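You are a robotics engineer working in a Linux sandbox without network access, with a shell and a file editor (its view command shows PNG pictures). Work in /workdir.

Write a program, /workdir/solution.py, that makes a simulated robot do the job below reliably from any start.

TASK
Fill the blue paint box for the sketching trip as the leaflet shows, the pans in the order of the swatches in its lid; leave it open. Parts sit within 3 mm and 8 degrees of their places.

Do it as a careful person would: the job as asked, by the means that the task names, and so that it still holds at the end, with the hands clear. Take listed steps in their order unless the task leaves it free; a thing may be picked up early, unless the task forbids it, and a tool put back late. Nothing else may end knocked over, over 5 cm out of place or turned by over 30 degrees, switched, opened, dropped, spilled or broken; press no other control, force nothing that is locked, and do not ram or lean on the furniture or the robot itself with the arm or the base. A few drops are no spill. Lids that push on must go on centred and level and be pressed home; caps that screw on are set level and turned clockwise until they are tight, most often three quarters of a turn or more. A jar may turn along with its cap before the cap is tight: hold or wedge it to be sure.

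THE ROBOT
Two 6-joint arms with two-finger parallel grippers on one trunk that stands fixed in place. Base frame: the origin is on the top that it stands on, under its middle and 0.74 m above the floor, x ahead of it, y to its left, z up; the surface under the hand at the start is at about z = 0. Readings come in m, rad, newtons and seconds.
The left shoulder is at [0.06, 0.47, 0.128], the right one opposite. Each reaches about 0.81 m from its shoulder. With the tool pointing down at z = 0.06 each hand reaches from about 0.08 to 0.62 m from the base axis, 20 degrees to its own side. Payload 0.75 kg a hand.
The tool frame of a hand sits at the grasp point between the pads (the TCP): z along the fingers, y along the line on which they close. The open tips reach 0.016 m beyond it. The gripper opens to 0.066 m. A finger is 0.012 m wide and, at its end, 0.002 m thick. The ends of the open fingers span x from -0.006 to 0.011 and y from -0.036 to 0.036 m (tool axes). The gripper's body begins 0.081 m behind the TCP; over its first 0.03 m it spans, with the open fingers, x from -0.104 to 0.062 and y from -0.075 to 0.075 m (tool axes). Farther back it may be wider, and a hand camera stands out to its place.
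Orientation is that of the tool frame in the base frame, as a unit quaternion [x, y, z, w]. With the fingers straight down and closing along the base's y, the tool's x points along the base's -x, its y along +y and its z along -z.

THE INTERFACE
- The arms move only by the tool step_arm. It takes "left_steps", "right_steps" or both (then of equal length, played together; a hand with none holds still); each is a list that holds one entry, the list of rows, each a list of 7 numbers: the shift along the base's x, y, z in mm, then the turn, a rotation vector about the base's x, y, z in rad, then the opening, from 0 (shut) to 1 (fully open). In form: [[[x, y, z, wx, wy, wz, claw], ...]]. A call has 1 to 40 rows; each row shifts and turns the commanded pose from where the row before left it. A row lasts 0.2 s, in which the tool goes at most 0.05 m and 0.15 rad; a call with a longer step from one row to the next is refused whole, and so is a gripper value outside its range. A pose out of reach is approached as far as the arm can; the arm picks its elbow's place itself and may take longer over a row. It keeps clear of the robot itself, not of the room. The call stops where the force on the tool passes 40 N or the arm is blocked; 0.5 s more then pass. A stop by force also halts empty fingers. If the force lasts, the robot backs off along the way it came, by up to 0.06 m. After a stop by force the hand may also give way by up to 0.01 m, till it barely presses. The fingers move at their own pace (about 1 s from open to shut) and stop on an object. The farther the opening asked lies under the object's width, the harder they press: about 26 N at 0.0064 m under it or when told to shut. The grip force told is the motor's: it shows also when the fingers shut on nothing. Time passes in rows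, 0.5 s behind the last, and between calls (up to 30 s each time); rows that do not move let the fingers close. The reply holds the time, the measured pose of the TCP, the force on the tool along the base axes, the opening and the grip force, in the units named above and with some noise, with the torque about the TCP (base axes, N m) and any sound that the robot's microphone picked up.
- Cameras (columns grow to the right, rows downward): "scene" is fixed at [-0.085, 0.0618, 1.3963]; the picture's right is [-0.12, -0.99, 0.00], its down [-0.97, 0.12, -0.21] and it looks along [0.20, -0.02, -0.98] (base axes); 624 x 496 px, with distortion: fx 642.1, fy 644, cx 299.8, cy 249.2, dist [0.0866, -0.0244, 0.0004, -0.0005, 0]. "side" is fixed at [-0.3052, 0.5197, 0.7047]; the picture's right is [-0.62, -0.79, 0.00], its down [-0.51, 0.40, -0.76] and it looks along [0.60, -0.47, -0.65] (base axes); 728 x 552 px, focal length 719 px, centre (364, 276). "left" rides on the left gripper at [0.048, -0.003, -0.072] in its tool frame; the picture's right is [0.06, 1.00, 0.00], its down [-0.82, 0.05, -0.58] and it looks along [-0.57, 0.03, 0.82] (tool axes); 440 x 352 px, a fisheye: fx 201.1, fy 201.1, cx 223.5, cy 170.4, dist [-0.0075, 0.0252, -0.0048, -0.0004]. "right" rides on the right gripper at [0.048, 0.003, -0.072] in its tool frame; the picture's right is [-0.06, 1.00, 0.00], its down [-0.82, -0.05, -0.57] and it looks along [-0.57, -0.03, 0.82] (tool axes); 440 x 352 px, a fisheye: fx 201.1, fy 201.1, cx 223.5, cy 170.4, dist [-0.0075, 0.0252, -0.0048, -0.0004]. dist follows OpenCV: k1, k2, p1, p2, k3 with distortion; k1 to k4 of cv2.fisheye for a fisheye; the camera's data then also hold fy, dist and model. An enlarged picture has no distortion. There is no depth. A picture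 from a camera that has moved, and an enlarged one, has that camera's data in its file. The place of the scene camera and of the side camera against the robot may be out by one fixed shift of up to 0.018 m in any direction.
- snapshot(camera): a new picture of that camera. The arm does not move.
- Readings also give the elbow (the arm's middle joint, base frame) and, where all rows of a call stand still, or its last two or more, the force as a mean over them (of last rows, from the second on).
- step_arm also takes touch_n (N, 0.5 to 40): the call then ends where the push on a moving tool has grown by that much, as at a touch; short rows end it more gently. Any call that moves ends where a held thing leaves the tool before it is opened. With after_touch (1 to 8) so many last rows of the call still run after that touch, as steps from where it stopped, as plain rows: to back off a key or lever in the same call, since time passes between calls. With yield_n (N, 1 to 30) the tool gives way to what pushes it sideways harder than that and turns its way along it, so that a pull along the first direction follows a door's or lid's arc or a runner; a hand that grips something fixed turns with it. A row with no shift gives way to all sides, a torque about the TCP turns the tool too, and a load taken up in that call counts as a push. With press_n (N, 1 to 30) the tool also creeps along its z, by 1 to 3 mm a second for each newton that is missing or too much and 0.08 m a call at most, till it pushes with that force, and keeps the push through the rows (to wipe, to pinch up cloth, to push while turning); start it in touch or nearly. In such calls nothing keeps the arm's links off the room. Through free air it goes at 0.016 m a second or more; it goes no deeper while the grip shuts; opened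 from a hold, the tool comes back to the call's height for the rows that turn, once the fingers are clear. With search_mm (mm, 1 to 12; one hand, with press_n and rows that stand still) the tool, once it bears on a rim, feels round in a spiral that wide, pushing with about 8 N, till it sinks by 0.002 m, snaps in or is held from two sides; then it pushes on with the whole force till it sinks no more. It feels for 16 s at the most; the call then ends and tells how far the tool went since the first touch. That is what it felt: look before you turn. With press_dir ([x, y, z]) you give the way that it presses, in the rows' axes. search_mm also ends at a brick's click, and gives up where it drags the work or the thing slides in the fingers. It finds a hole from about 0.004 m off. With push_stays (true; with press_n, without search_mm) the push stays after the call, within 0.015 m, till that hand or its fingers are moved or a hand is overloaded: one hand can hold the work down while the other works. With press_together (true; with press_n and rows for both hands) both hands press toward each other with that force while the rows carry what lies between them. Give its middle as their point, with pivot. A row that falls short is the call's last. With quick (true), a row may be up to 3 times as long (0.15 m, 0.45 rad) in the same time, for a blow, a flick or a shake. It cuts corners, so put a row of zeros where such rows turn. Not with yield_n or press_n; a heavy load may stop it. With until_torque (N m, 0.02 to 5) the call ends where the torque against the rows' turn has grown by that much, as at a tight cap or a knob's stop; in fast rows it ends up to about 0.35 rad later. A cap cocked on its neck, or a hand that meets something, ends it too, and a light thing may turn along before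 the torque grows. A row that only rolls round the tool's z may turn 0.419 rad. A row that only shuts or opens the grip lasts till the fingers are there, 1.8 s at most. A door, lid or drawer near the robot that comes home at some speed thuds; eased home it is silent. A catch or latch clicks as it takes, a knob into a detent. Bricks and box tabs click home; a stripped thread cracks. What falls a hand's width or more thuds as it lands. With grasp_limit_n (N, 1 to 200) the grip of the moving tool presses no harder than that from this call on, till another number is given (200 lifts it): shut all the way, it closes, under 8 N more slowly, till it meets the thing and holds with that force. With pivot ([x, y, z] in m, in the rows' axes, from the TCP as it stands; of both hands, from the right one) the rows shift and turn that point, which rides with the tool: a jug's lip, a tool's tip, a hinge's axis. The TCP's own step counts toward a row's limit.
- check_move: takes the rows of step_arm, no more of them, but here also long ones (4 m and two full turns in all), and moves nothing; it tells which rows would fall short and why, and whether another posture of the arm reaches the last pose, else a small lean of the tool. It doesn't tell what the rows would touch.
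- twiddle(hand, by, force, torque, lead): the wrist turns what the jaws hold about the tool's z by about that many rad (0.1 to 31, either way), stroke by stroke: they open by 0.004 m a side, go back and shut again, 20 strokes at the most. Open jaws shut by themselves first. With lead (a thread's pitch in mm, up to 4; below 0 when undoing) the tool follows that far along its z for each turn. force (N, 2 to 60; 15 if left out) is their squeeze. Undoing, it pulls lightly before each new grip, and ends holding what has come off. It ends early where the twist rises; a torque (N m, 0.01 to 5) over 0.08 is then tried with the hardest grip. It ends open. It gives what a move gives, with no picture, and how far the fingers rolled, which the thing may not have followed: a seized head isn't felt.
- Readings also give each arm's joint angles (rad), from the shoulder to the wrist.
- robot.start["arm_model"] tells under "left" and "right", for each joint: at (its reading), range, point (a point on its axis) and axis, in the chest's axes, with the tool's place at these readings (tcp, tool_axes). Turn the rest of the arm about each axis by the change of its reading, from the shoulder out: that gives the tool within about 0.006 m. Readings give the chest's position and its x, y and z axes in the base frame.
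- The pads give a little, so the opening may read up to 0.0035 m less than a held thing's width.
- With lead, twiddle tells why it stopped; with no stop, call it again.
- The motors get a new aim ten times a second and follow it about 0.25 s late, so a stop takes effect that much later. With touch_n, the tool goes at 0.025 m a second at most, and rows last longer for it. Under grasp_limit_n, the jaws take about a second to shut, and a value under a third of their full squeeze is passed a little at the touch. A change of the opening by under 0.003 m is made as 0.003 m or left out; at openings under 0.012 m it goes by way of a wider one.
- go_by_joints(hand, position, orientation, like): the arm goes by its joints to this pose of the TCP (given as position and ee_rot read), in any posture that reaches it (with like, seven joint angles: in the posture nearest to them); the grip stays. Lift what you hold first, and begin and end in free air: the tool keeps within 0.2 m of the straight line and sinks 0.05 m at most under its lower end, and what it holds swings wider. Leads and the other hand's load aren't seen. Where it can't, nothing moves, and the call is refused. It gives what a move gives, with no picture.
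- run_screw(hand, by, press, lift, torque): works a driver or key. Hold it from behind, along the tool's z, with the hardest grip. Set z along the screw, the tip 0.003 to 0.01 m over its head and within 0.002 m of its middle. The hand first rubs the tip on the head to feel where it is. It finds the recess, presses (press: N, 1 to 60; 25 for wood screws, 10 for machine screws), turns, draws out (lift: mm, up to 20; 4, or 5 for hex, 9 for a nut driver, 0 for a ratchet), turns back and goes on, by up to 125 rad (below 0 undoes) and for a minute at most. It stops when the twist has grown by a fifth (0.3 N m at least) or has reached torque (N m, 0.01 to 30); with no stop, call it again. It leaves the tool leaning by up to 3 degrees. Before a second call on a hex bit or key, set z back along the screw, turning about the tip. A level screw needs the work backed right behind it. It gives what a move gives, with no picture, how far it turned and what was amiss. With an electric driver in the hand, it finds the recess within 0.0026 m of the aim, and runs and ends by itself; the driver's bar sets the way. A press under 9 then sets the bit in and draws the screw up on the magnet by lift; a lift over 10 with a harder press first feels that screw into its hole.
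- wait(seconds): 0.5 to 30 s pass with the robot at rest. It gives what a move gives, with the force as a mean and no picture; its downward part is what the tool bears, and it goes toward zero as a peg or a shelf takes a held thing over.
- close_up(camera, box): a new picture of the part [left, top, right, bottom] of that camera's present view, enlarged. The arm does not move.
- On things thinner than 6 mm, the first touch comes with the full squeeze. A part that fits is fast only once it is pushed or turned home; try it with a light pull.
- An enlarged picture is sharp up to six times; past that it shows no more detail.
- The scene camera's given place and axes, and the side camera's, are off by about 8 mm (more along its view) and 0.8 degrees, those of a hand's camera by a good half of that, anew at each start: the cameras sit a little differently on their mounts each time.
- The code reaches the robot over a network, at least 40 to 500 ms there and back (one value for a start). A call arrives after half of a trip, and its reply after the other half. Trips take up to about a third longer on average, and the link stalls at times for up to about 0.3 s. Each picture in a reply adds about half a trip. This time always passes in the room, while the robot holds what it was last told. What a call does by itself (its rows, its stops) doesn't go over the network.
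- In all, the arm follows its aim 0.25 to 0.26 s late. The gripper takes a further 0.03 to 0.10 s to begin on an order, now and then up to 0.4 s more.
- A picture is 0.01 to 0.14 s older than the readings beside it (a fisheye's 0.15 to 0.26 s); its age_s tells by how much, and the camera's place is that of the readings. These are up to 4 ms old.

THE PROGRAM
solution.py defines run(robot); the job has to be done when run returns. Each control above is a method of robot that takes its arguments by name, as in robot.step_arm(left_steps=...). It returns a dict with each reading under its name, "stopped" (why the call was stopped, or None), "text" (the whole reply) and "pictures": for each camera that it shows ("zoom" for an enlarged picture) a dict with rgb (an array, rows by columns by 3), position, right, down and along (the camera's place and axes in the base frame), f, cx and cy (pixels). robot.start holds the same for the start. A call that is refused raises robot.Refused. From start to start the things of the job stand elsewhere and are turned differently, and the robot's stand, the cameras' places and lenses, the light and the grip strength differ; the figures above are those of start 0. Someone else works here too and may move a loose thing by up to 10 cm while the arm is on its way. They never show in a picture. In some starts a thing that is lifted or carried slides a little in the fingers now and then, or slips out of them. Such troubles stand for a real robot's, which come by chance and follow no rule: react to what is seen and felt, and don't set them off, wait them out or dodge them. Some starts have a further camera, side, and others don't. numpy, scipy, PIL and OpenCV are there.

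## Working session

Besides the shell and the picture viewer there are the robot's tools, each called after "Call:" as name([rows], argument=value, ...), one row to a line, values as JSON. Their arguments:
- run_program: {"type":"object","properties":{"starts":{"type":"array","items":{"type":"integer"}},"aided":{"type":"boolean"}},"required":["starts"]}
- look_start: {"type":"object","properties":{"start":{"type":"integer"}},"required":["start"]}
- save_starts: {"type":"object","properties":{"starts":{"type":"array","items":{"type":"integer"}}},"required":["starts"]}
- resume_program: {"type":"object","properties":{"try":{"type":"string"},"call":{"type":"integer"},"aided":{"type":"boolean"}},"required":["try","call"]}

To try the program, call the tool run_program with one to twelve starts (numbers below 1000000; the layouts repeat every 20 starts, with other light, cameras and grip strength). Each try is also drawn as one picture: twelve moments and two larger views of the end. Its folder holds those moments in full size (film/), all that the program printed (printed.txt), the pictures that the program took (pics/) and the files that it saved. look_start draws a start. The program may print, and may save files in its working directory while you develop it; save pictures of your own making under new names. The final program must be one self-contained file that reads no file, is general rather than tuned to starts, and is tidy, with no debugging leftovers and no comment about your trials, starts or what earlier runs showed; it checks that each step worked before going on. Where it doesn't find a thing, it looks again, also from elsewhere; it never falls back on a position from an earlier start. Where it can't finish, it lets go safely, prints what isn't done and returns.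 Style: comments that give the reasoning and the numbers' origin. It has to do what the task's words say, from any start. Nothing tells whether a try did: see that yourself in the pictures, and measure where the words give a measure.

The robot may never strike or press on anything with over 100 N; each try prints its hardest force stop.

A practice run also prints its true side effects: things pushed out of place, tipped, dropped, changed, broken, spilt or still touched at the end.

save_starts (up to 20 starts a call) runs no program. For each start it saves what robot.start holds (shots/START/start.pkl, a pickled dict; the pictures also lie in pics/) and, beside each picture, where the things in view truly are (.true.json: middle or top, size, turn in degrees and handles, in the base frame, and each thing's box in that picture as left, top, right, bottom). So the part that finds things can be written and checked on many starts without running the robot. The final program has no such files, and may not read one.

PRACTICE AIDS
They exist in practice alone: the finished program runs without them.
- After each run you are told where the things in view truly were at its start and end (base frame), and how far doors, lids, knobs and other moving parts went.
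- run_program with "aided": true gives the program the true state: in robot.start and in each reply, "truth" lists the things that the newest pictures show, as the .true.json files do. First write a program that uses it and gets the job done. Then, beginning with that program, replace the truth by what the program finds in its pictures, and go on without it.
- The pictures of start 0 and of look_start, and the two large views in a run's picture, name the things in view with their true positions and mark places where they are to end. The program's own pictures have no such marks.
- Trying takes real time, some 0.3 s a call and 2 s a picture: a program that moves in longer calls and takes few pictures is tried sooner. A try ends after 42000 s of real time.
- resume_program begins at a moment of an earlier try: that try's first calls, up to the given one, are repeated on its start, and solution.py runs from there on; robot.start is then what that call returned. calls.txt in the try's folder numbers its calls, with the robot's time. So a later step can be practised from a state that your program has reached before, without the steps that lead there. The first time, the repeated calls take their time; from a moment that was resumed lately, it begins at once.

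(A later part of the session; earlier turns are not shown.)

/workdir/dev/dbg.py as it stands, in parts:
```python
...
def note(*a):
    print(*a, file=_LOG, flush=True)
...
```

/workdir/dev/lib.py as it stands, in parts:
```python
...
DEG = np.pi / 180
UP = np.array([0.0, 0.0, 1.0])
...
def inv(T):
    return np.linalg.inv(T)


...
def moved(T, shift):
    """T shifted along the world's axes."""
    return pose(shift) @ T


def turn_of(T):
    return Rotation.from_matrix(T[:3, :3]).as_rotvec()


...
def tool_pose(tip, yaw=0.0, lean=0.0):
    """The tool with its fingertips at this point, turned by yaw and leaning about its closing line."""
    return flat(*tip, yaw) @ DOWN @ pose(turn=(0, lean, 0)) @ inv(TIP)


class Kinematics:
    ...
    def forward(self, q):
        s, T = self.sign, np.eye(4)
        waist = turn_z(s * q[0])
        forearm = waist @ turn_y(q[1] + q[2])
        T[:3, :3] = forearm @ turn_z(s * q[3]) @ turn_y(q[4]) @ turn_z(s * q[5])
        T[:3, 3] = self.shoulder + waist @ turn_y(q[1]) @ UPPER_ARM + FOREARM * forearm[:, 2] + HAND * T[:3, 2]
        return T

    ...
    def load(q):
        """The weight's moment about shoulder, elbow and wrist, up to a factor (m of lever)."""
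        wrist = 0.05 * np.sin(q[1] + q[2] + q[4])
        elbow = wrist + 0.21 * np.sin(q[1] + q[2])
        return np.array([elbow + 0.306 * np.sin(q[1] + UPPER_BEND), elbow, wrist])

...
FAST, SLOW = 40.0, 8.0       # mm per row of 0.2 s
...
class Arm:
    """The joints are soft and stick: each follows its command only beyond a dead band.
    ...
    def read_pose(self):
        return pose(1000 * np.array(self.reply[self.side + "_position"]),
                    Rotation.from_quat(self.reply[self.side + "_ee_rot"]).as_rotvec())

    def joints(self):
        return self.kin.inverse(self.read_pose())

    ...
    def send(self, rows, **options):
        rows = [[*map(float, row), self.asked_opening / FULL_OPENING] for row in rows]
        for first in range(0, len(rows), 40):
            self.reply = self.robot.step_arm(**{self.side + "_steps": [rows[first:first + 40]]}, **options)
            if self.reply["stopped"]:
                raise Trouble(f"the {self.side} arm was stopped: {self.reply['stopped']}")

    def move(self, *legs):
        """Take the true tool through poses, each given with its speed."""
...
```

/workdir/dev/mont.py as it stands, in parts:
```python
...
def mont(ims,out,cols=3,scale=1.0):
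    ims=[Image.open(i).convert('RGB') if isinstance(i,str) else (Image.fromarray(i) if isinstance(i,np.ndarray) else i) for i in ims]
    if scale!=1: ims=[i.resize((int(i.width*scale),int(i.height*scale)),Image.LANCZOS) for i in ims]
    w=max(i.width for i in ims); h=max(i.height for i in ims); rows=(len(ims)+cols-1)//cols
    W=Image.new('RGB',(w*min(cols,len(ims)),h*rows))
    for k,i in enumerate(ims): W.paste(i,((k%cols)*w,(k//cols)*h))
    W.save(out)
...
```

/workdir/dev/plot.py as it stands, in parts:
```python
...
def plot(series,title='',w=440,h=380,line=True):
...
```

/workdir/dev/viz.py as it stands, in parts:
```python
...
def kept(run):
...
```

```bash
cd /workdir && cat src/70_room.py src/80_job.py dev/dbg.py dev/exp1.py dev/exp2.py dev/viz.py dev/t16.py dev/t17.py dev/plot.py build.py
```

```text
# ---------------------------------------------------------------------------
# What stands in the arms' way.
# ---------------------------------------------------------------------------

LEAFLET_WIDTH, LEAFLET_LEAN = 420.0, 29 * DEG       # an A3 sheet on a stand behind the lid
LEAFLET_SLOPE = np.array([0, np.sin(LEAFLET_LEAN), np.cos(LEAFLET_LEAN)])

# Points on the gripper, in the tool's frame: the rail, the camera, the bracket opposite, the wrist.
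HAND_POINTS = np.vstack([
    block_corners((-28, 0, 28), (-75, -38, 0, 38, 75), (-81, -125)),
    block_corners((45, 66), (-16, 16), (-62, -110)),
    block_corners((-65, -104), (-28, 28), (-81, -140)),
    block_corners((-40, 0, 40), (-45, 0, 45), (-170, -230)),
    block_corners((-12, 18), (-55, 55), (-35,)),
])


def find_leaflet(view, box):
    """The middle of the leaflet's foot, with the box's axes: it is greyer than the table and the wall."""
    x = np.array([1.0, 0, 0])
    foot = [[s * x, x, LEAFLET_SLOPE] for s in np.linspace(-1, 1, 80) * (LEAFLET_WIDTH / 2 - 5)]
    sides = [[side * LEAFLET_WIDTH / 2 * x + s * LEAFLET_SLOPE, LEAFLET_SLOPE, -side * x]
             for side in (-1, 1) for s in np.linspace(5, 180, 30)]
    rgb = cv2.GaussianBlur(view.rgb, (0, 0), 0.7)
    rgb *= WOOD / wood_colour(view.from_above(np.arange(50, 500, 5.0), np.arange(-400, 400, 5.0), 0)[0])
    grey = np.clip((rgb[..., 2] + 10) / (rgb[..., 0] + 10), 0.55, 0.8) / 0.1
    view.hide(apply(box, block_corners(*BOX_OUTLINE, (-BOX_TOP, 2))), 2)
    nearest = box @ pose((0, BOX_OUTLINE[1][1], -BOX_TOP))
    fits = [fit_edges([(view, grey, np.array(foot + sides))], nearest @ pose((dx, dy, 0)), nearest,
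                      [80, 80, 0.1, 1e-3, 1e-3, 0.2], (20, 20, 10, 5, 2))
            for dx in (-50, 0, 50) for dy in (20, 70)]
    best = max(fits, key=lambda fit: fit.count)
    return best.pose if best.share > 0.5 else nearest


def room_clearance(points, leaflet, origin):
    """How far the nearest of these points is from the leaflet, the wall, the mast and the arms' bases."""
    x, y, z = apply(inv(leaflet), points).T
    sheet = np.maximum(abs(x) - LEAFLET_WIDTH / 2, z * LEAFLET_SLOPE[1] - y * LEAFLET_SLOPE[2])
    wall = 150 - y       # no nearer than the top of the leaning sheet
    x, y, z = (points - origin).T
    mast = np.minimum(np.hypot(x + 0.1 * z, y) - 22, np.maximum(np.hypot(x, y) - 50, z - 60))
    bases = np.maximum(np.hypot(x - 60, abs(y) - 470) - 85, z - 170)
    return min(sheet.min(), wall.min(), mast.min(), bases.min())
# ---------------------------------------------------------------------------
# The job.
# ---------------------------------------------------------------------------

PAN, CUP, BLOCK, ERASER, PEN, BRUSH = SHAPES = Pan(), Cup(), Block(), Eraser(), Pen(), Brush()
INSERT_CORNERS = block_corners((-110, 0, 110), (-75, 0, 75), (0,))

# Yaw (degrees, for the left arm), lean (degrees) and distance (mm) of the calibration views.
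# They differ enough to tell the joints' errors apart; the first ones keep well above the table.
CALIBRATION_VIEWS = ((0, 10, 270), (-50, -20, 300), (-140, -15, 260), (-90, -15, 190), (-90, 10, 230),
                     (-30, -15, 190), (45, 25, 200), (90, 25, 170), (100, 10, 230))


class Job:
    def __init__(self, robot):
        self.robot = robot
        self.arms = [Arm(robot, side) for side in ("left", "right")]
        self.scene_camera = self.box = self.leaflet = None

    # ----- getting about

    def origin(self):
        """The robot's own origin in the world, which is the scene camera's frame."""
        return np.mean([arm.kin.errors[9:12] for arm in self.arms], 0)

    def clearance(self, T):
        return room_clearance(apply(T, HAND_POINTS), self.leaflet, self.origin())

    def reach_margin(self, arm, T):
        """How far (rad) the joints are from their ends, a straight elbow and a straight wrist."""
        q = arm.kin.readings_for(T)
        return min((q - JOINT_RANGE[:, 0]).min(), (JOINT_RANGE[:, 1] - q).min(), q[2] - UPPER_BEND - 0.3, q[4] - 0.3)

    def park(self, arm):
        """Up and to the arm's own side, out of the scene camera's view of the table."""
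        target = tool_pose((240, -500 * arm.kin.sign, 260))
        here = arm.tool()
        if norm(here[:3, 3] - target[:3, 3]) > 40:
            arm.move((moved(here, UP * max(0, 110 - here[2, 3])), FAST), (target, FAST))

    # ----- looking from above

    def scene_view(self, points=None):
        """The scene camera's whole picture, or the part round these world points, enlarged."""
        if points is None:
            return View(self.robot.snapshot(camera="scene")["pictures"]["scene"], self.scene_camera)
        whole = View(self.robot.start["pictures"]["scene"], self.scene_camera)
        pixels = np.clip(whole.project(points), 0, whole.hidden.shape[::-1])
        if np.ptp(pixels, axis=0).min() < 12:
            return None
        box = np.r_[pixels.min(0), pixels.max(0)].tolist()
        return View(self.robot.close_up(camera="scene", box=box)["pictures"]["zoom"], self.scene_camera)

    def find_box(self):
        """Find the box from above. The first time, it also shows how the scene camera is really tilted."""
        for arm in self.arms:
            self.park(arm)
        for _ in range(3):
            whole = self.scene_view()
            guess = search_box(whole, np.arange(-100, 700, 4.0), np.arange(-450, 450, 4.0))
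            view = self.scene_view(apply(guess, block_corners((-130, 130), (-95, 245), (0,))))
            first = self.scene_camera is None
            spread = [20, 20, 25, 0.015, 0.015, 0.05] if first else [20, 20, 0.1, 1e-3, 1e-3, 0.05]
            fit = rough_box(view, guess, spread, (24, 12, 6)) if view else Fit(guess)
            if fit.share > 0.4:
                self.box, self.box_view = flat(*fit.pose[:2, 3], BOX_TOP, yaw_of(fit.pose)), view
                if first:
                    self.scene_camera = whole.camera = view.camera = self.box @ inv(fit.pose) @ view.camera
                    self.leaflet = find_leaflet(whole, self.box)
                return
        raise Trouble("the paint box can't be seen")

    # ----- calibration

    def calibration_poses(self, arm):
        """Tool poses from which the camera, looking past the fingertips, has the insert in the middle."""
        camera = arm.kin.mount()[:3, 3]
        for yaw, lean, distance in CALIBRATION_VIEWS:
            aim = camera + distance * unit(TIP[:3, 3] - camera)
            for toward_arm in (0, 30, 60):
                T = tool_pose((0, 0, 0), -arm.kin.sign * yaw * DEG, lean * DEG)
                T = moved(T, self.box[:3, 3] + (0, -arm.kin.sign * toward_arm, 0) - apply(T, aim))
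                if self.reach_margin(arm, T) > 0.05 and self.clearance(T) > 35:
                    yield T
                    break

    def calibrate(self, arm):
        """Learn the arm's errors from views of the box, which must have stayed where it was meanwhile."""
        for _ in range(4):
            before, sightings, misfits = self.box, [], [np.inf]
            arm.kin.errors[:] = 0
            fingers_seen = False
            for T in self.calibration_poses(arm):
                arm.move((T, FAST))
                fingers_seen = fingers_seen or arm.find_fingertips()
                spread = [30, 30, 30, 0.1, 0.1, 0.1]
                rough = rough_box(arm.look(), self.box, spread, (40, 40, 20, 10, 5))
                view = arm.look(apply(rough.pose, INSERT_CORNERS))
                fit = fit_edges([(view, paleness(view), INSERT_EDGES)], rough.pose, self.box, spread, (4, 2, 1.5))
                note("cal", arm.side, fingers_seen, round(rough.share, 2), round(fit.share, 2), fit.count)
                if fit.share > 0.6 and fit.count > 250:
                    trial = sightings + [(view.joints, self.box @ inv(fit.pose) @ view.camera)]
                    errors, trial_misfits = arm.kin.errors, arm.kin.calibrate(trial)
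                    if trial_misfits.max() < 2.5:
                        sightings, misfits = trial, trial_misfits
                    else:
                        arm.kin.errors = errors
            self.find_box()
            shift = twist_of(inv(before) @ self.box)
            note("calibrated", arm.side, misfits, shift, arm.kin.errors * np.r_[[1e3] * 9, [1] * 6, [1e3] * 3])
            if len(sightings) >= 4 and norm(shift[:3]) < 0.7 and abs(shift[5]) < 0.3 * DEG:
                return
        raise Trouble(f"the {arm.side} arm could not be calibrated on the box")

    def survey(self, shapes):
        """All candidates for these shapes that the scene camera sees on the table, best first."""
        found = []
        for x in (50, 290, 530):
            for y in (-420, -140, 140, 420):
                view = self.scene_view(block_corners((x - 160, x + 160), (y - 180, y + 180), (0,)))
                if view:
                    found += spot(view, shapes, (x, y), 220)
        return sorted(found, key=lambda candidate: -candidate[0])
import pickle as _pk
np.set_printoptions(precision=2, suppress=True, linewidth=200)
_LOG = open('notes.txt', 'w')
def note(*a):
    print(*a, file=_LOG, flush=True)
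_KEPT = []
def keep(tag, **k):
    k = dict(k)
    for n, v in k.items():
        if isinstance(v, View):
            d = dict(v.__dict__); d['rgb'] = v.rgb.astype(np.uint8); k[n] = ('view', d)
    with open('kept.pkl', 'ab') as f: _pk.dump((tag, k), f)
def run(robot):
    j = Job(robot); j.find_box()
    for arm in j.arms: j.calibrate(arm)
    c = j.survey(SHAPES)
    def free(T):
        p = apply(inv(j.box), T[:3, 3]); return not (abs(p[0]) < 112 and -77 < p[1] < 230) and room_clearance(T[None, :3, 3], j.leaflet, j.origin()) > 0
    for shape in SHAPES:
        arm = j.arms[shape is not PAN]
        for sc, sh, T, col in [x for x in c if x[1] is shape and free(x[2])][:3 if shape is PAN else 1]:
            zt = {'pan': 5, 'cup': 11, 'blotting block': 10, 'eraser': 5, 'pen': 3, 'brush': 3}[shape.name]
            opts = [T @ tool_pose((45 if shape.period > 4 else 0, 0, zt), y) for y in (0, np.pi)]
            G = max(opts, key=lambda G: min(j.reach_margin(arm, G), .5) + min(j.clearance(G), 40) / 40)
            if j.reach_margin(arm, G) < 0 or j.clearance(G) < 20: note('skip', shape.name); continue
            arm.asked_opening = shape.size[1] + 22
            arm.move((moved(G, UP * 70), FAST), (moved(G, UP * 35), SLOW))
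            note(shape.name, 'landed', twist_of(inv(moved(G, UP * 35)) @ arm.tool()) * [1, 1, 1, 1e3, 1e3, 1e3])
            arm.settle(moved(G, UP * 35), 1.0)
            note('   settled', twist_of(inv(moved(G, UP * 35)) @ arm.tool()) * [1, 1, 1, 1e3, 1e3, 1e3])
            cor = block_corners(*[(-s / 2 - 5, s / 2 + 5) for s in shape.size[:2]], (0, shape.size[2]))
            keep('hover', name=shape.name, view=arm.look(apply(T, cor)), T=T)
            if shape.period > 4:
                G2 = moved(G, UP * 35) @ TIP @ pose(turn=(0, 0, .8)) @ inv(TIP)
                if j.reach_margin(arm, G2) > 0:
                    arm.move((G2, FAST)); keep('hover', name=shape.name, view=arm.look(apply(T, cor)), T=T)
                arm.move((moved(G, UP * 70), FAST)); continue
            arm.move((moved(G, UP * 8), SLOW)); arm.settle(moved(G, UP * 8), .7); arm.move((G, SLOW))
            note('   down', twist_of(inv(G) @ arm.tool()) * [1, 1, 1, 1e3, 1e3, 1e3])
            keep('down', name=shape.name, view=arm.look(apply(T, cor)), T=T)
            arm.grip(8 if shape in (CUP, BLOCK) else 12); note('   grip', arm.opening(), arm.reply[arm.side + '_grasp_force'], arm.reply['time'])
            H = inv(arm.tool()) @ T
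            arm.move((moved(G, UP * 25), SLOW)); note('   up', twist_of(inv(moved(G, UP * 25)) @ arm.tool()) * [1, 1, 1, 1e3, 1e3, 1e3], arm.opening())
            keep('held', name=shape.name, view=arm.look(apply(arm.tool() @ H, cor)), T=arm.tool() @ H, opening=arm.opening())
            arm.move((moved(G, UP * 10), SLOW)); note('   down', twist_of(inv(moved(G, UP * 10)) @ arm.tool()) * [1, 1, 1, 1e3, 1e3, 1e3])
            arm.move((G, 4)); arm.open_to(shape.size[1] + 10); note('   open', arm.opening(), arm.reply['time'])
            arm.move((moved(G, UP * 70), FAST))
        if shape is PAN: j.park(arm)
    j.park(arm)
def run(robot):
    out = []
    arms = [Arm(robot, s) for s in ('left', 'right')]
    for a in arms: a.move((tool_pose((240, -500 * a.kin.sign, 260)), FAST))
    for a, (r, az, yaw, lean) in zip(arms * 2, ((600, -62, -90, -15), (500, 55, 90, 0), (330, -40, 20, 0), (230, 30, -40, 10))):
        p = a.kin.shoulder + r * np.array([np.cos(az * DEG), np.sin(az * DEG), 0]); p[2] = 100
        T = tool_pose(p, yaw * DEG, lean * DEG * (1 if a.side == 'left' else 1))
        if a.kin.readings_for(T)[2] < .5: T = tool_pose(p, yaw * DEG, -lean * DEG)
        a.move((moved(T, UP * 40), FAST), (T, SLOW))
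        q0 = a.joints(); c = a.kin.forward(q0); log = []
        amp = np.array([12, 34, 16, 14, 14, 14]) * 1e-3; per = np.array([31, 37, 23, 19, 27, 17])
        for k in range(80):
            d = amp * (2 / np.pi) * np.arcsin(np.sin(2 * np.pi * k / per)); n = a.kin.forward(q0 + d)
            a.send([np.r_[n[:3, 3] - c[:3, 3], turn_of(n @ inv(c))]]); c = n
            log.append((d, a.joints() - q0, np.array(a.reply[a.side + '_joint angles'])[[0, 1, 3, 4, 5, 6]] - q0, a.read_pose()))
        out.append((a.side, q0, a.kin.load(q0), log))
        a.move((tool_pose((240, -500 * a.kin.sign, 260)), FAST))
    _pk.dump(out, open('id.pkl', 'wb'))
from lib import *
from mont import mont
def show_fit(v,T,E,image=None,reach=1.5,scale=2,gain=8,base=None):
    image=paleness(v) if image is None else image
    if callable(E): E=E(v,T)
    im=cv2.resize(np.clip(v.rgb,0,255).astype(np.uint8),None,fx=scale,fy=scale,interpolation=cv2.INTER_CUBIC) if base is None else base
    if base is None:
        hm=cv2.resize(v.hidden,None,fx=scale,fy=scale,interpolation=cv2.INTER_NEAREST); c,_=cv2.findContours(hm,cv2.RETR_LIST,cv2.CHAIN_APPROX_SIMPLE); cv2.drawContours(im,c,-1,(255,0,255),1)
    P,F,A,W,n=find_edges(v,image,T,E,reach); px=v.project(apply(T,P)); m=((F-px)*A).sum(1)
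    sc=lambda p:tuple(np.rint((p+.5)*scale-.5).astype(int).tolist())
    for p in v.project(apply(T,E[:,0])):
        if abs(p).max()<2000: cv2.circle(im,sc(p),0,(255,0,0),-1)
    for p,a,r in zip(px,A,m): cv2.line(im,sc(p),sc(p+a*r*gain),(0,160,0) if r>0 else (0,0,255),1)
    return im
import pickle
def kept(run):
    out=[]
    with open(f'/workdir/runs/{run}/kept.pkl','rb') as f:
        while True:
            try: tag,k=pickle.load(f)
            except EOFError: return out
            for n,v in k.items():
                if isinstance(v,tuple) and len(v)==2 and isinstance(v[0],str) and v[0]=='view':
                    o=View.__new__(View); o.__dict__.update(v[1]); o.rgb=o.rgb.astype(np.float32); k[n]=o
            k['tag']=tag; out.append(k)
from viz import *
from plot import plot
np.set_printoptions(precision=1,suppress=True,linewidth=200)
def play(d,b,x0):
    x=x0; o=[]
    for c in d: x=min(max(x,c-b),c+b); o.append(x)
    return np.array(o)
ims=[]
for s in(1,3,8):
    for n,(side,q0,load,log) in enumerate(pickle.load(open(f'../runs/010_start{s}/id.pkl','rb'))):
        D=np.array([l[0] for l in log])*1e3; Q=np.array([l[1] for l in log])*1e3; B=[];S=[]
        for j in range(6):
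            best=min(((np.std((Q[:,j]-play(D[:,j],b,0))[28:]),b) for b in np.arange(0,30,.25))); B.append(best[1]); S.append(best[0])
            if s==3 and n in(0,2): ims.append(plot([(D[20:,j],Q[20:,j])],f'{side} j{j}',300,300))
        print(s,side[0],load.round(2).tolist(),'band',np.array(B),'sd',np.array(S))
mont(ims,'m.png',6)
from viz import *
import itertools
np.set_printoptions(precision=1,suppress=True,linewidth=200)
def play(d,b):
    x=d[0]; o=[]
    for c in d: x=np.minimum(np.maximum(x,c-b),c+b); o.append(x)
    return np.array(o)
SETS=[]
for s in(1,3,8):
    for side,q0,load,log in pickle.load(open(f'../runs/010_start{s}/id.pkl','rb')):
        K=Kinematics(side,np.eye(4)); T0=K.forward(q0); J=np.zeros((6,6))
        for j in range(6):
            T=K.forward(q0+np.eye(6)[j]*1e-5); J[:3,j]=(T[:3,3]-T0[:3,3])/1e-2; J[3:,j]=turn_of(T@inv(T0))/1e-5
        D=np.array([l[0] for l in log]); Q=np.array([l[2] for l in log])
        SETS.append((J,D,Q,np.array([2.5,37*load[0],5.5,2.8,2.2,2.8])*1e-3))
def sim(J,D,tp,tr,w,lam,n=30):
    W=np.diag([1,1,1,w,w,w]); G=(W@J).T@np.linalg.inv(W@J@J.T@W+lam**2*np.eye(6))@W; q=np.zeros(6); prev=np.zeros(6); o=[]
    for d in D:
        for t in((prev+d)/2,d):
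            for it in range(n):
                e=J@(t-q)
                if e[:3]@e[:3]<tp*tp and e[3:]@e[3:]<tr*tr: break
                q=q+G@e
        prev=d; o.append(q)
    return np.array(o)
def cost(*p):
    return np.sqrt(np.mean([np.var((Q-play(sim(J,D,*p),b))[28:],0) for J,D,Q,b in SETS],0))*1e3
R=[(cost(*p),p) for p in itertools.product((1e-4,3e-4,5e-4,1e-3,2e-3),(1e-3,3e-3,5e-3,1e-2,2e-2),(.1,.3,1),(.01,.03,.1))]
R.sort(key=lambda r:(r[0]**2).sum())
for r in R[:10]: print(*r)
print(cost(1e-6,1e-6,1,1e-4))
import numpy as np, cv2
COL=[(200,0,0),(0,130,0),(0,0,220),(180,120,0),(150,0,150),(0,150,150)]
def plot(series,title='',w=440,h=380,line=True):
    im=np.full((h,w,3),255,np.uint8); X=np.concatenate([np.asarray(s[0],float) for s in series]); Y=np.concatenate([np.asarray(s[1],float) for s in series])
    x0,x1,y0,y1=np.nanmin(X),np.nanmax(X)+1e-9,np.nanmin(Y),np.nanmax(Y)+1e-9
    f=lambda x,y:(int(45+(x-x0)/(x1-x0)*(w-55)),int(h-25-(y-y0)/(y1-y0)*(h-50)))
    def ticks(a,b):
        s=10**np.floor(np.log10((b-a)/2)); s*=[k for k in(1,2,5,10) if (b-a)/(s*k)<11][0]; return np.arange(np.ceil(a/s)*s,b,s)
    for t in ticks(x0,x1): cv2.line(im,f(t,y0),f(t,y1),(225,)*3); cv2.putText(im,f'{t:.4g}',(f(t,y0)[0]-8,h-8),0,.35,(0,0,0))
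    for t in ticks(y0,y1): cv2.line(im,f(x0,t),f(x1,t),(225,)*3); cv2.putText(im,f'{t:.4g}',(2,f(x0,t)[1]+3),0,.35,(0,0,0))
    for k,(xs,ys) in enumerate(series):
        P=[f(x,y) for x,y in zip(xs,ys) if np.isfinite(y)]
        if line: cv2.polylines(im,[np.array(P)],False,COL[k%6],1,cv2.LINE_AA)
        for p in P: cv2.circle(im,p,2,COL[k%6],-1)
    cv2.putText(im,title,(5,14),0,.4,(0,0,0)); return im
import sys,glob
s=''.join(open(f).read().rstrip('\n')+'\n\n\n' for f in sorted(glob.glob('/workdir/src/[0-9]*.py'))).rstrip('\n')+'\n'
open('/workdir/dev/lib.py','w').write(s)
if len(sys.argv)>1:
    for f in sys.argv[1:]:
        if f!='-': s+='\n\n'+open(f).read()
    open('/workdir/solution.py','w').write(s)
```

View /workdir/start0/pics/000_scene.png

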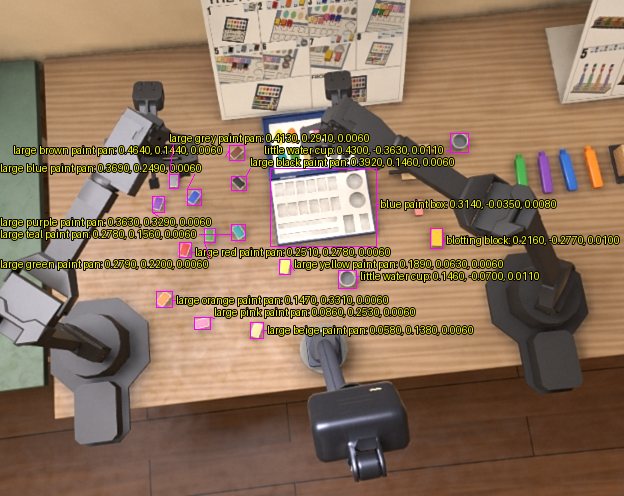

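```bash
cd /workdir && python3 build.py && cd dev && cat mont.py && cat > t18.py <<'E'
from viz import *
K=kept('009_start1')+kept('009_start3')
for i,k in enumerate(K): print(i,k['tag'],k['name'],k['view'].rgb.shape,end='; ')
ims=[np.clip(k['view'].rgb,0,255).astype(np.uint8) for k in K if k['tag'] in('hover',)]
mont([cv2.resize(i,(330,int(330*i.shape[0]/i.shape[1]))) for i in ims],'m.png',5)
E
python3 t18.py
```

```text
import sys, numpy as np
from PIL import Image
def mont(ims,out,cols=3,scale=1.0):
    ims=[Image.open(i).convert('RGB') if isinstance(i,str) else (Image.fromarray(i) if isinstance(i,np.ndarray) else i) for i in ims]
    if scale!=1: ims=[i.resize((int(i.width*scale),int(i.height*scale)),Image.LANCZOS) for i in ims]
    w=max(i.width for i in ims); h=max(i.height for i in ims); rows=(len(ims)+cols-1)//cols
    W=Image.new('RGB',(w*min(cols,len(ims)),h*rows))
    for k,i in enumerate(ims): W.paste(i,((k%cols)*w,(k//cols)*h))
    W.save(out)
if __name__=='__main__':
    mont(sys.argv[4:],sys.argv[1],int(sys.argv[2]),float(sys.argv[3]))
0 hover pan (440, 440, 3); 1 down pan (440, 440, 3); 2 held pan (440, 440, 3); 3 hover pan (440, 440, 3); 4 down pan (440, 440, 3); 5 held pan (440, 440, 3); 6 hover pan (440, 440, 3); 7 down pan (440, 440, 3); 8 held pan (440, 440, 3); 9 hover cup (440, 440, 3); 10 down cup (440, 440, 3); 11 held cup (440, 440, 3); 12 hover blotting block (440, 440, 3); 13 down blotting block (440, 440, 3); 14 held blotting block (440, 440, 3); 15 hover eraser (440, 440, 3); 16 down eraser (440, 440, 3); 17 held eraser (440, 440, 3); 18 hover pen (440, 440, 3); 19 hover pen (440, 440, 3); 20 hover brush (440, 440, 3); 21 hover brush (440, 440, 3); 22 hover pan (440, 440, 3); 23 down pan (440, 440, 3); 24 held pan (440, 440, 3); 25 hover cup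 (440, 440, 3); 26 down cup (440, 440, 3); 27 held cup (440, 440, 3); 28 hover blotting block (440, 440, 3); 29 down blotting block (440, 440, 3); 30 held blotting block (440, 440, 3); 31 hover eraser (440, 440, 3); 32 down eraser (440, 440, 3); 33 held eraser (440, 440, 3); 34 hover pen (440, 440, 3); 35 hover pen (440, 440, 3); 36 hover brush (440, 440, 3); 37 hover brush (440, 440, 3); 
```

View /workdir/dev/m.png

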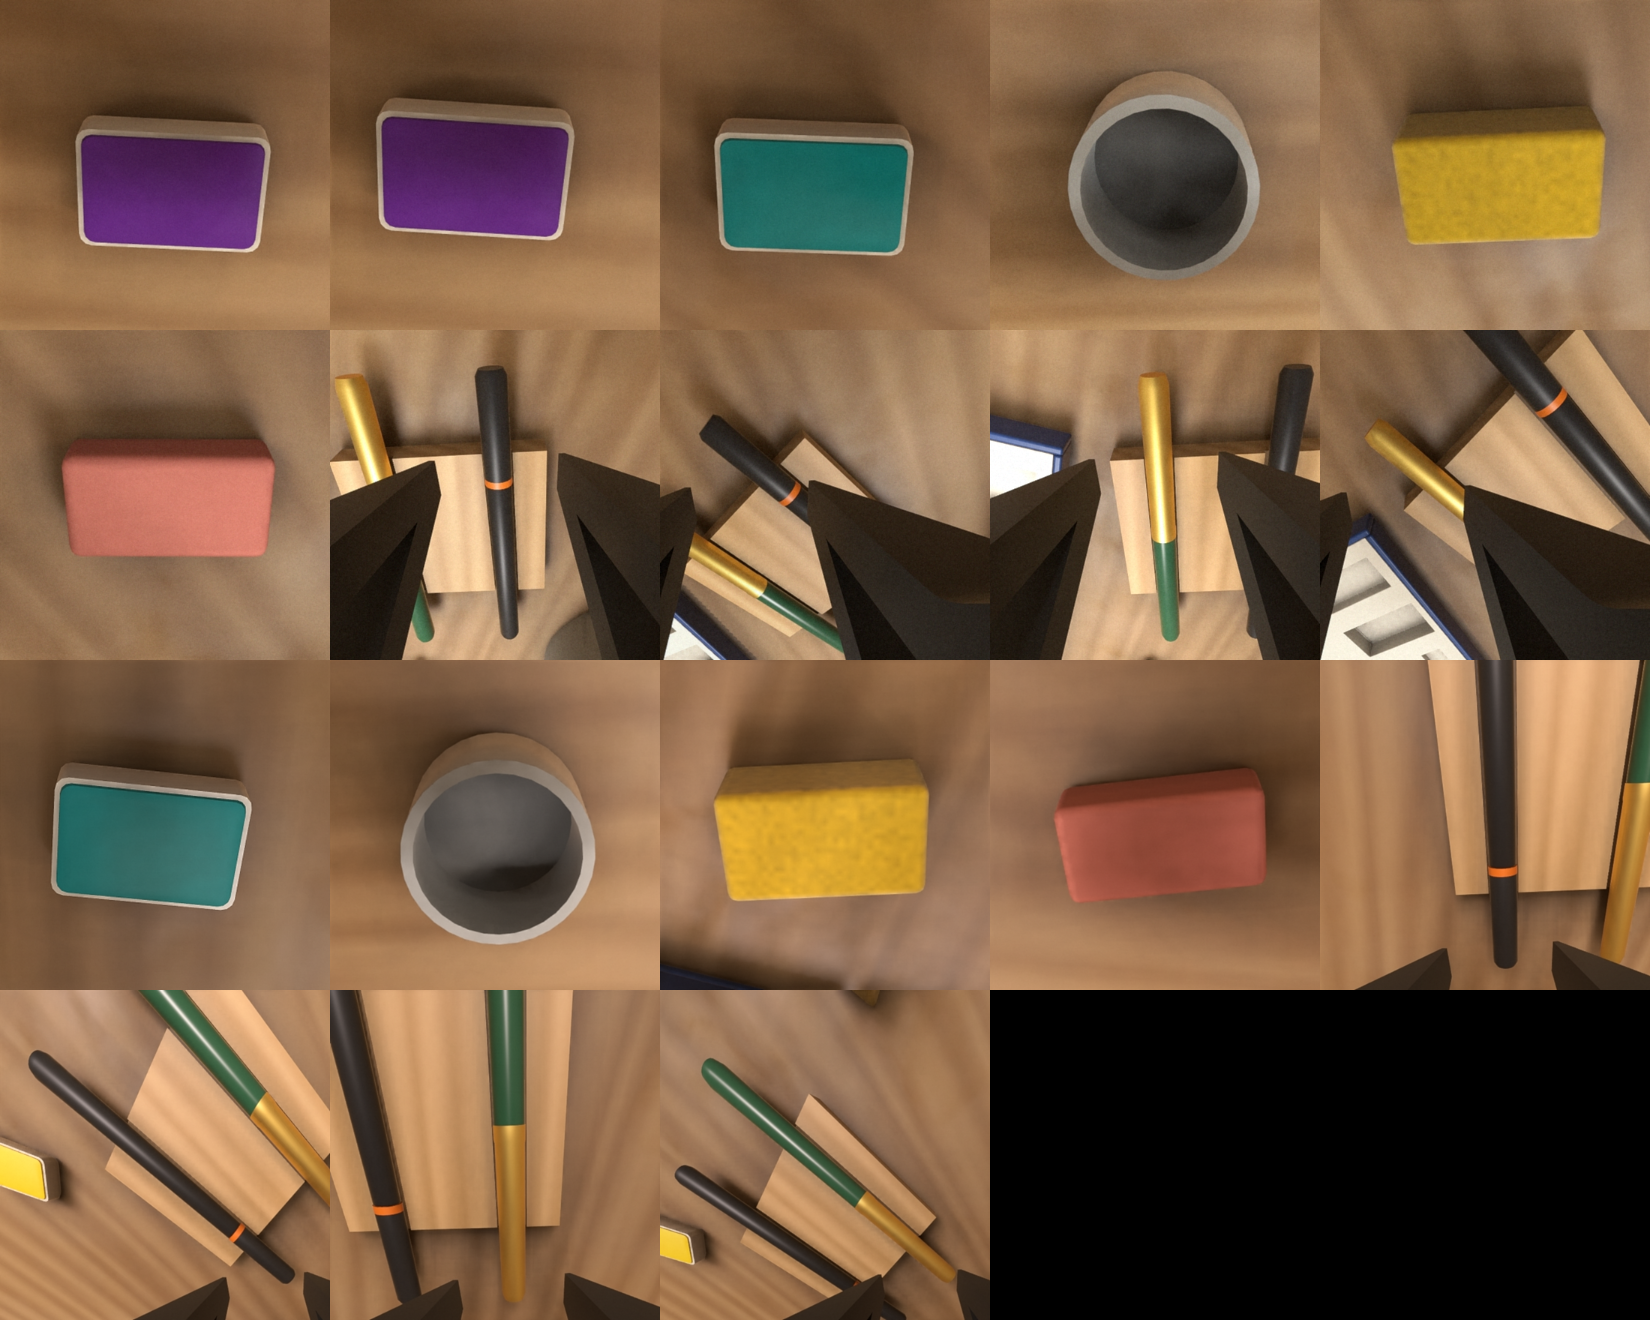

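```bash
cd /workdir/dev && cat > t18.py <<'E'
from viz import *
K=kept('009_start1')+kept('009_start3')
ims=[np.clip(k['view'].rgb,0,255).astype(np.uint8) for k in K if k['tag'] in('held',)]
mont(ims,'m.png',4,.9)
E
python3 t18.py
```

```text
(no output)
```

View /workdir/dev/m.png

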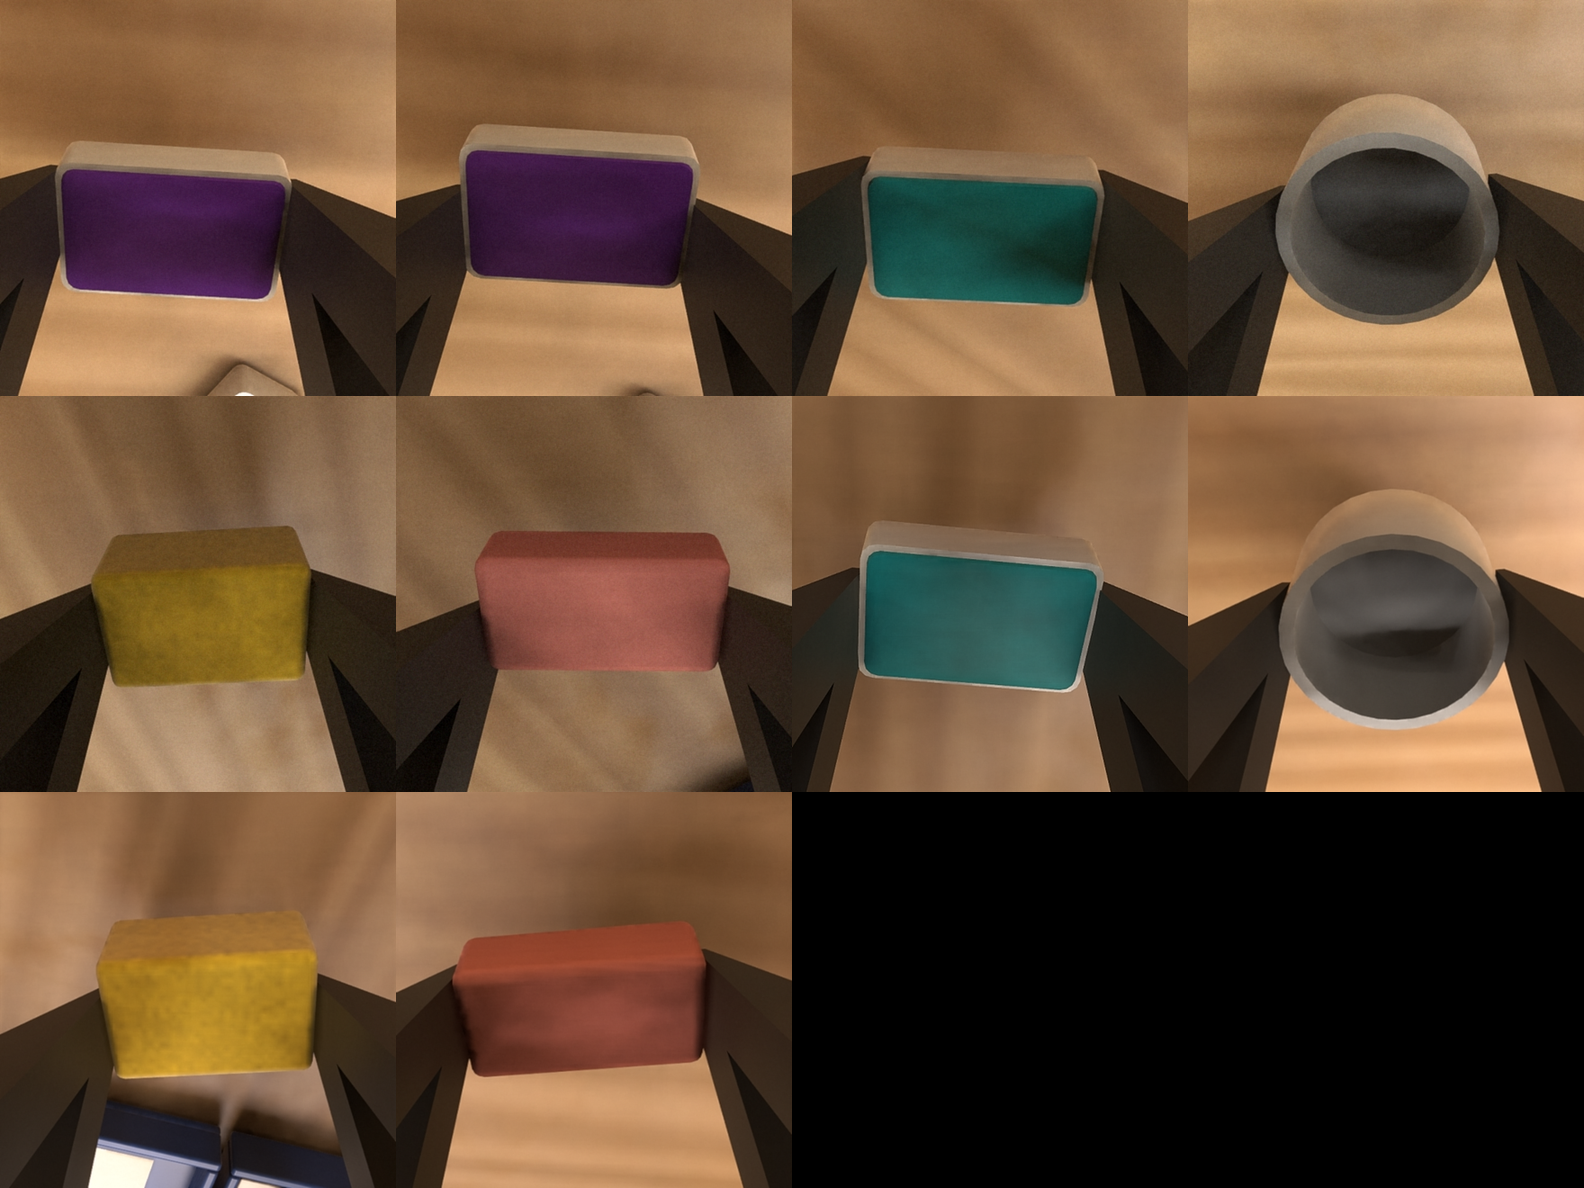

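```bash
cd /workdir && cat > dev/exp3.py <<'E'
def run(robot):
    out = []
    arms = [Arm(robot, s) for s in ('left', 'right')]
    for a in arms: a.move((tool_pose((240, -500 * a.kin.sign, 260)), FAST))
    for a, (r, az, yaw, lean) in zip(arms, ((520, -62, -90, 0), (400, 55, 90, 0))):
        p = a.kin.shoulder + r * np.array([np.cos(az * DEG), np.sin(az * DEG), 0]); p[2] = 100
        T = tool_pose(p, yaw * DEG, lean * DEG)
        for mode in ('plain', 'kick', 'joints'):
          for j in (5, 4, 3):
            a.move((moved(T, UP * 40), FAST), (T, SLOW))
            q0 = a.joints(); c = a.kin.forward(q0); log = []
            for k in range(22):
                d = np.eye(6)[j] * 1e-3 * k
                d[1] = -0.010 + (0.004 * (-1) ** k if mode == 'kick' else 0)
                n = a.kin.forward(q0 + d)
                if mode == 'joints':
                    d[1] = -0.014; n = a.kin.forward(q0 + d)
                    try:
                        a.reply = robot.go_by_joints(hand=a.side, position=(n[:3, 3] / 1000).tolist(), orientation=Rotation.from_matrix(n[:3, :3]).as_quat().tolist())
                    except robot.Refused as e: note('refused', e); break
                    if k == 0: note(a.reply['text'])
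                else:
                    a.send([np.r_[n[:3, 3] - c[:3, 3], turn_of(n @ inv(c))]]); c = n
                log.append((d, a.joints() - q0, np.array(a.reply[a.side + '_joint angles'])[[0, 1, 3, 4, 5, 6]] - q0, a.read_pose(), a.reply['time']))
            out.append((a.side, mode, j, q0, log))
        a.move((tool_pose((240, -500 * a.kin.sign, 260)), FAST))
    _pk.dump(out, open('id.pkl', 'wb'))
E
python3 build.py dev/dbg.py dev/exp3.py
```

```text
(no output)
```

Call:
run_program(starts=[1], aided=true)

```text
start 1: the program ran to its end; ended at 456 s after 418 calls; force stops 0; side effects: none; picture: runs/011_start1/film.png
truly, at the start (base frame, m): blue paint box middle [0.26, 0.01, 0.008], turned -90.0 degrees; large yellow paint pan middle [0.327, 0.333, 0.006], turned -136.0 degrees; large orange paint pan middle [0.25, 0.341, 0.006], turned 18.0 degrees; large red paint pan middle [0.229, 0.405, 0.006], turned 113.0 degrees; large pink paint pan middle [0.318, 0.193, 0.006], turned -74.0 degrees; large purple paint pan middle [0.107, 0.153, 0.006], turned 1.0 degrees; large blue paint pan middle [0.176, 0.376, 0.006], turned -157.0 degrees; large teal paint pan middle [0.273, 0.259, 0.006], turned 37.0 degrees; large green paint pan middle [0.124, 0.054, 0.006], turned 149.0 degrees; large beige paint pan middle [0.409, 0.16, 0.006], turned -15.0 degrees; large brown paint pan middle [0.434, 0.223, 0.006], turned -83.0 degrees; large grey paint pan middle [0.451, 0.303, 0.006], turned -38.0 degrees; large black paint pan middle [0.171, 0.17, 0.006], turned 59.0 degrees; little water cup middle [0.254, -0.298, 0.011], turned 44.0 degrees; little water cup middle [0.339, -0.258, 0.011], turned -120.0 degrees; blotting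 block middle [0.043, -0.227, 0.01], turned -108.0 degrees
truly, at the end (base frame, m): blue paint box middle [0.26, 0.01, 0.008], turned -90.0 degrees; large yellow paint pan middle [0.327, 0.333, 0.006], turned -136.0 degrees; large orange paint pan middle [0.25, 0.341, 0.006], turned 18.0 degrees; large red paint pan middle [0.229, 0.405, 0.006], turned 113.0 degrees; large pink paint pan middle [0.318, 0.193, 0.006], turned -74.0 degrees; large purple paint pan middle [0.107, 0.153, 0.006], turned 1.0 degrees; large blue paint pan middle [0.176, 0.376, 0.006], turned -157.0 degrees; large teal paint pan middle [0.273, 0.259, 0.006], turned 37.0 degrees; large green paint pan middle [0.124, 0.054, 0.006], turned 149.0 degrees; large beige paint pan middle [0.409, 0.16, 0.006], turned -15.0 degrees; large brown paint pan middle [0.434, 0.223, 0.006], turned -83.0 degrees; large grey paint pan middle [0.451, 0.303, 0.006], turned -38.0 degrees; large black paint pan middle [0.171, 0.17, 0.006], turned 59.0 degrees; little water cup middle [0.254, -0.298, 0.011], turned 44.0 degrees; little water cup middle [0.339, -0.258, 0.011], turned -120.0 degrees; blotting block middle [0.043, -0.227, 0.01], turned -108.0 degrees
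```

```bash
cd /workdir/dev && head -c 1500 ../runs/011_start1/notes.txt; cat > t19.py <<'E'
from viz import *
from plot import plot
np.set_printoptions(precision=1,suppress=True,linewidth=200)
ims=[]
for side,mode,j,q0,log in pickle.load(open('../runs/011_start1/id.pkl','rb')):
    if not log: continue
    D=np.array([l[0] for l in log])*1e3; Q=np.array([l[2] for l in log])*1e3; t=np.array([l[4] for l in log])
    ims.append(plot([(D[:,j],Q[:,i]) for i in range(6)],f'{side} {mode} j{j} dt {np.diff(t).mean():.2f}',260,260))
mont(ims,'m.png',6)
E
python3 t19.py
```

```text
time: 158.0
left_position: [0.3005, 0.0053, 0.1292]
left_ee_rot: [0.708, 0.706, -0.004, 0.008]
left_wrist_force: [-0.5, -0.7, 1.8]
left_moment: [-0.27, -0.06, -0.03]
left_gripper_width: 0.0659
left_grasp_force: 0.1
left_joint angles: [1.093, 0.607, 0.0, 1.004, 0.003, 1.513, -0.483]
left_elbow: [0.161, 0.275, 0.341]
right_position: [0.2422, -0.4988, 0.2793]
right_ee_rot: [0.002, 1.0, 0.003, 0.002]
right_wrist_force: [4.5, 0.2, -2.7]
right_moment: [-0.1, -0.34, -0.06]
right_gripper_width: 0.0659
right_grasp_force: 0.0
right_joint angles: [-0.164, -0.559, 0.0, 1.913, 0.007, 1.787, -0.161]
right_elbow: [-0.0469, -0.4521, 0.4139]
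chest position: [0.0001, -0.0001, 0.1279]
chest axes: [[1.0, 0.0, 0.0], [0.0, 1.0, 0.0], [0.0, 0.0, 1.0]]
time: 182.1
left_position: [0.3068, 0.0091, 0.1137]
left_ee_rot: [0.703, 0.711, 0.001, -0.001]
left_wrist_force: [2.3, -4.1, 2.2]
left_moment: [-0.26, 0.03, 0.01]
left_gripper_width: 0.0659
left_grasp_force: 0.1
left_joint angles: [1.08, 0.627, 0.0, 1.021, -0.002, 1.496, -0.48]
left_elbow: [0.1659, 0.2719, 0.3359]
right_position: [0.2422, -0.4988, 0.2793]
right_ee_rot: [0.002, 1.0, 0.003, 0.002]
right_wrist_force: [3.2, 0.6, -1.3]
right_moment: [-0.15, -0.31, -0.05]
right_gripper_width: 0.0659
right_grasp_force: 0.0
right_joint angles: [-0.164, -0.559, 0.0, 1.913, 0.007, 1.787, -0.161]
right_elbow: [-0.0469, -0.4521, 0.4139]
chest position: [0.0001, -0.0001, 0.1279]
chest axes: [[1.0, 0.0, 0.0], [0.0, 1.0, 0.0], [0.0, 0.0, 1.0]]
time: 206.3
left_posit
```

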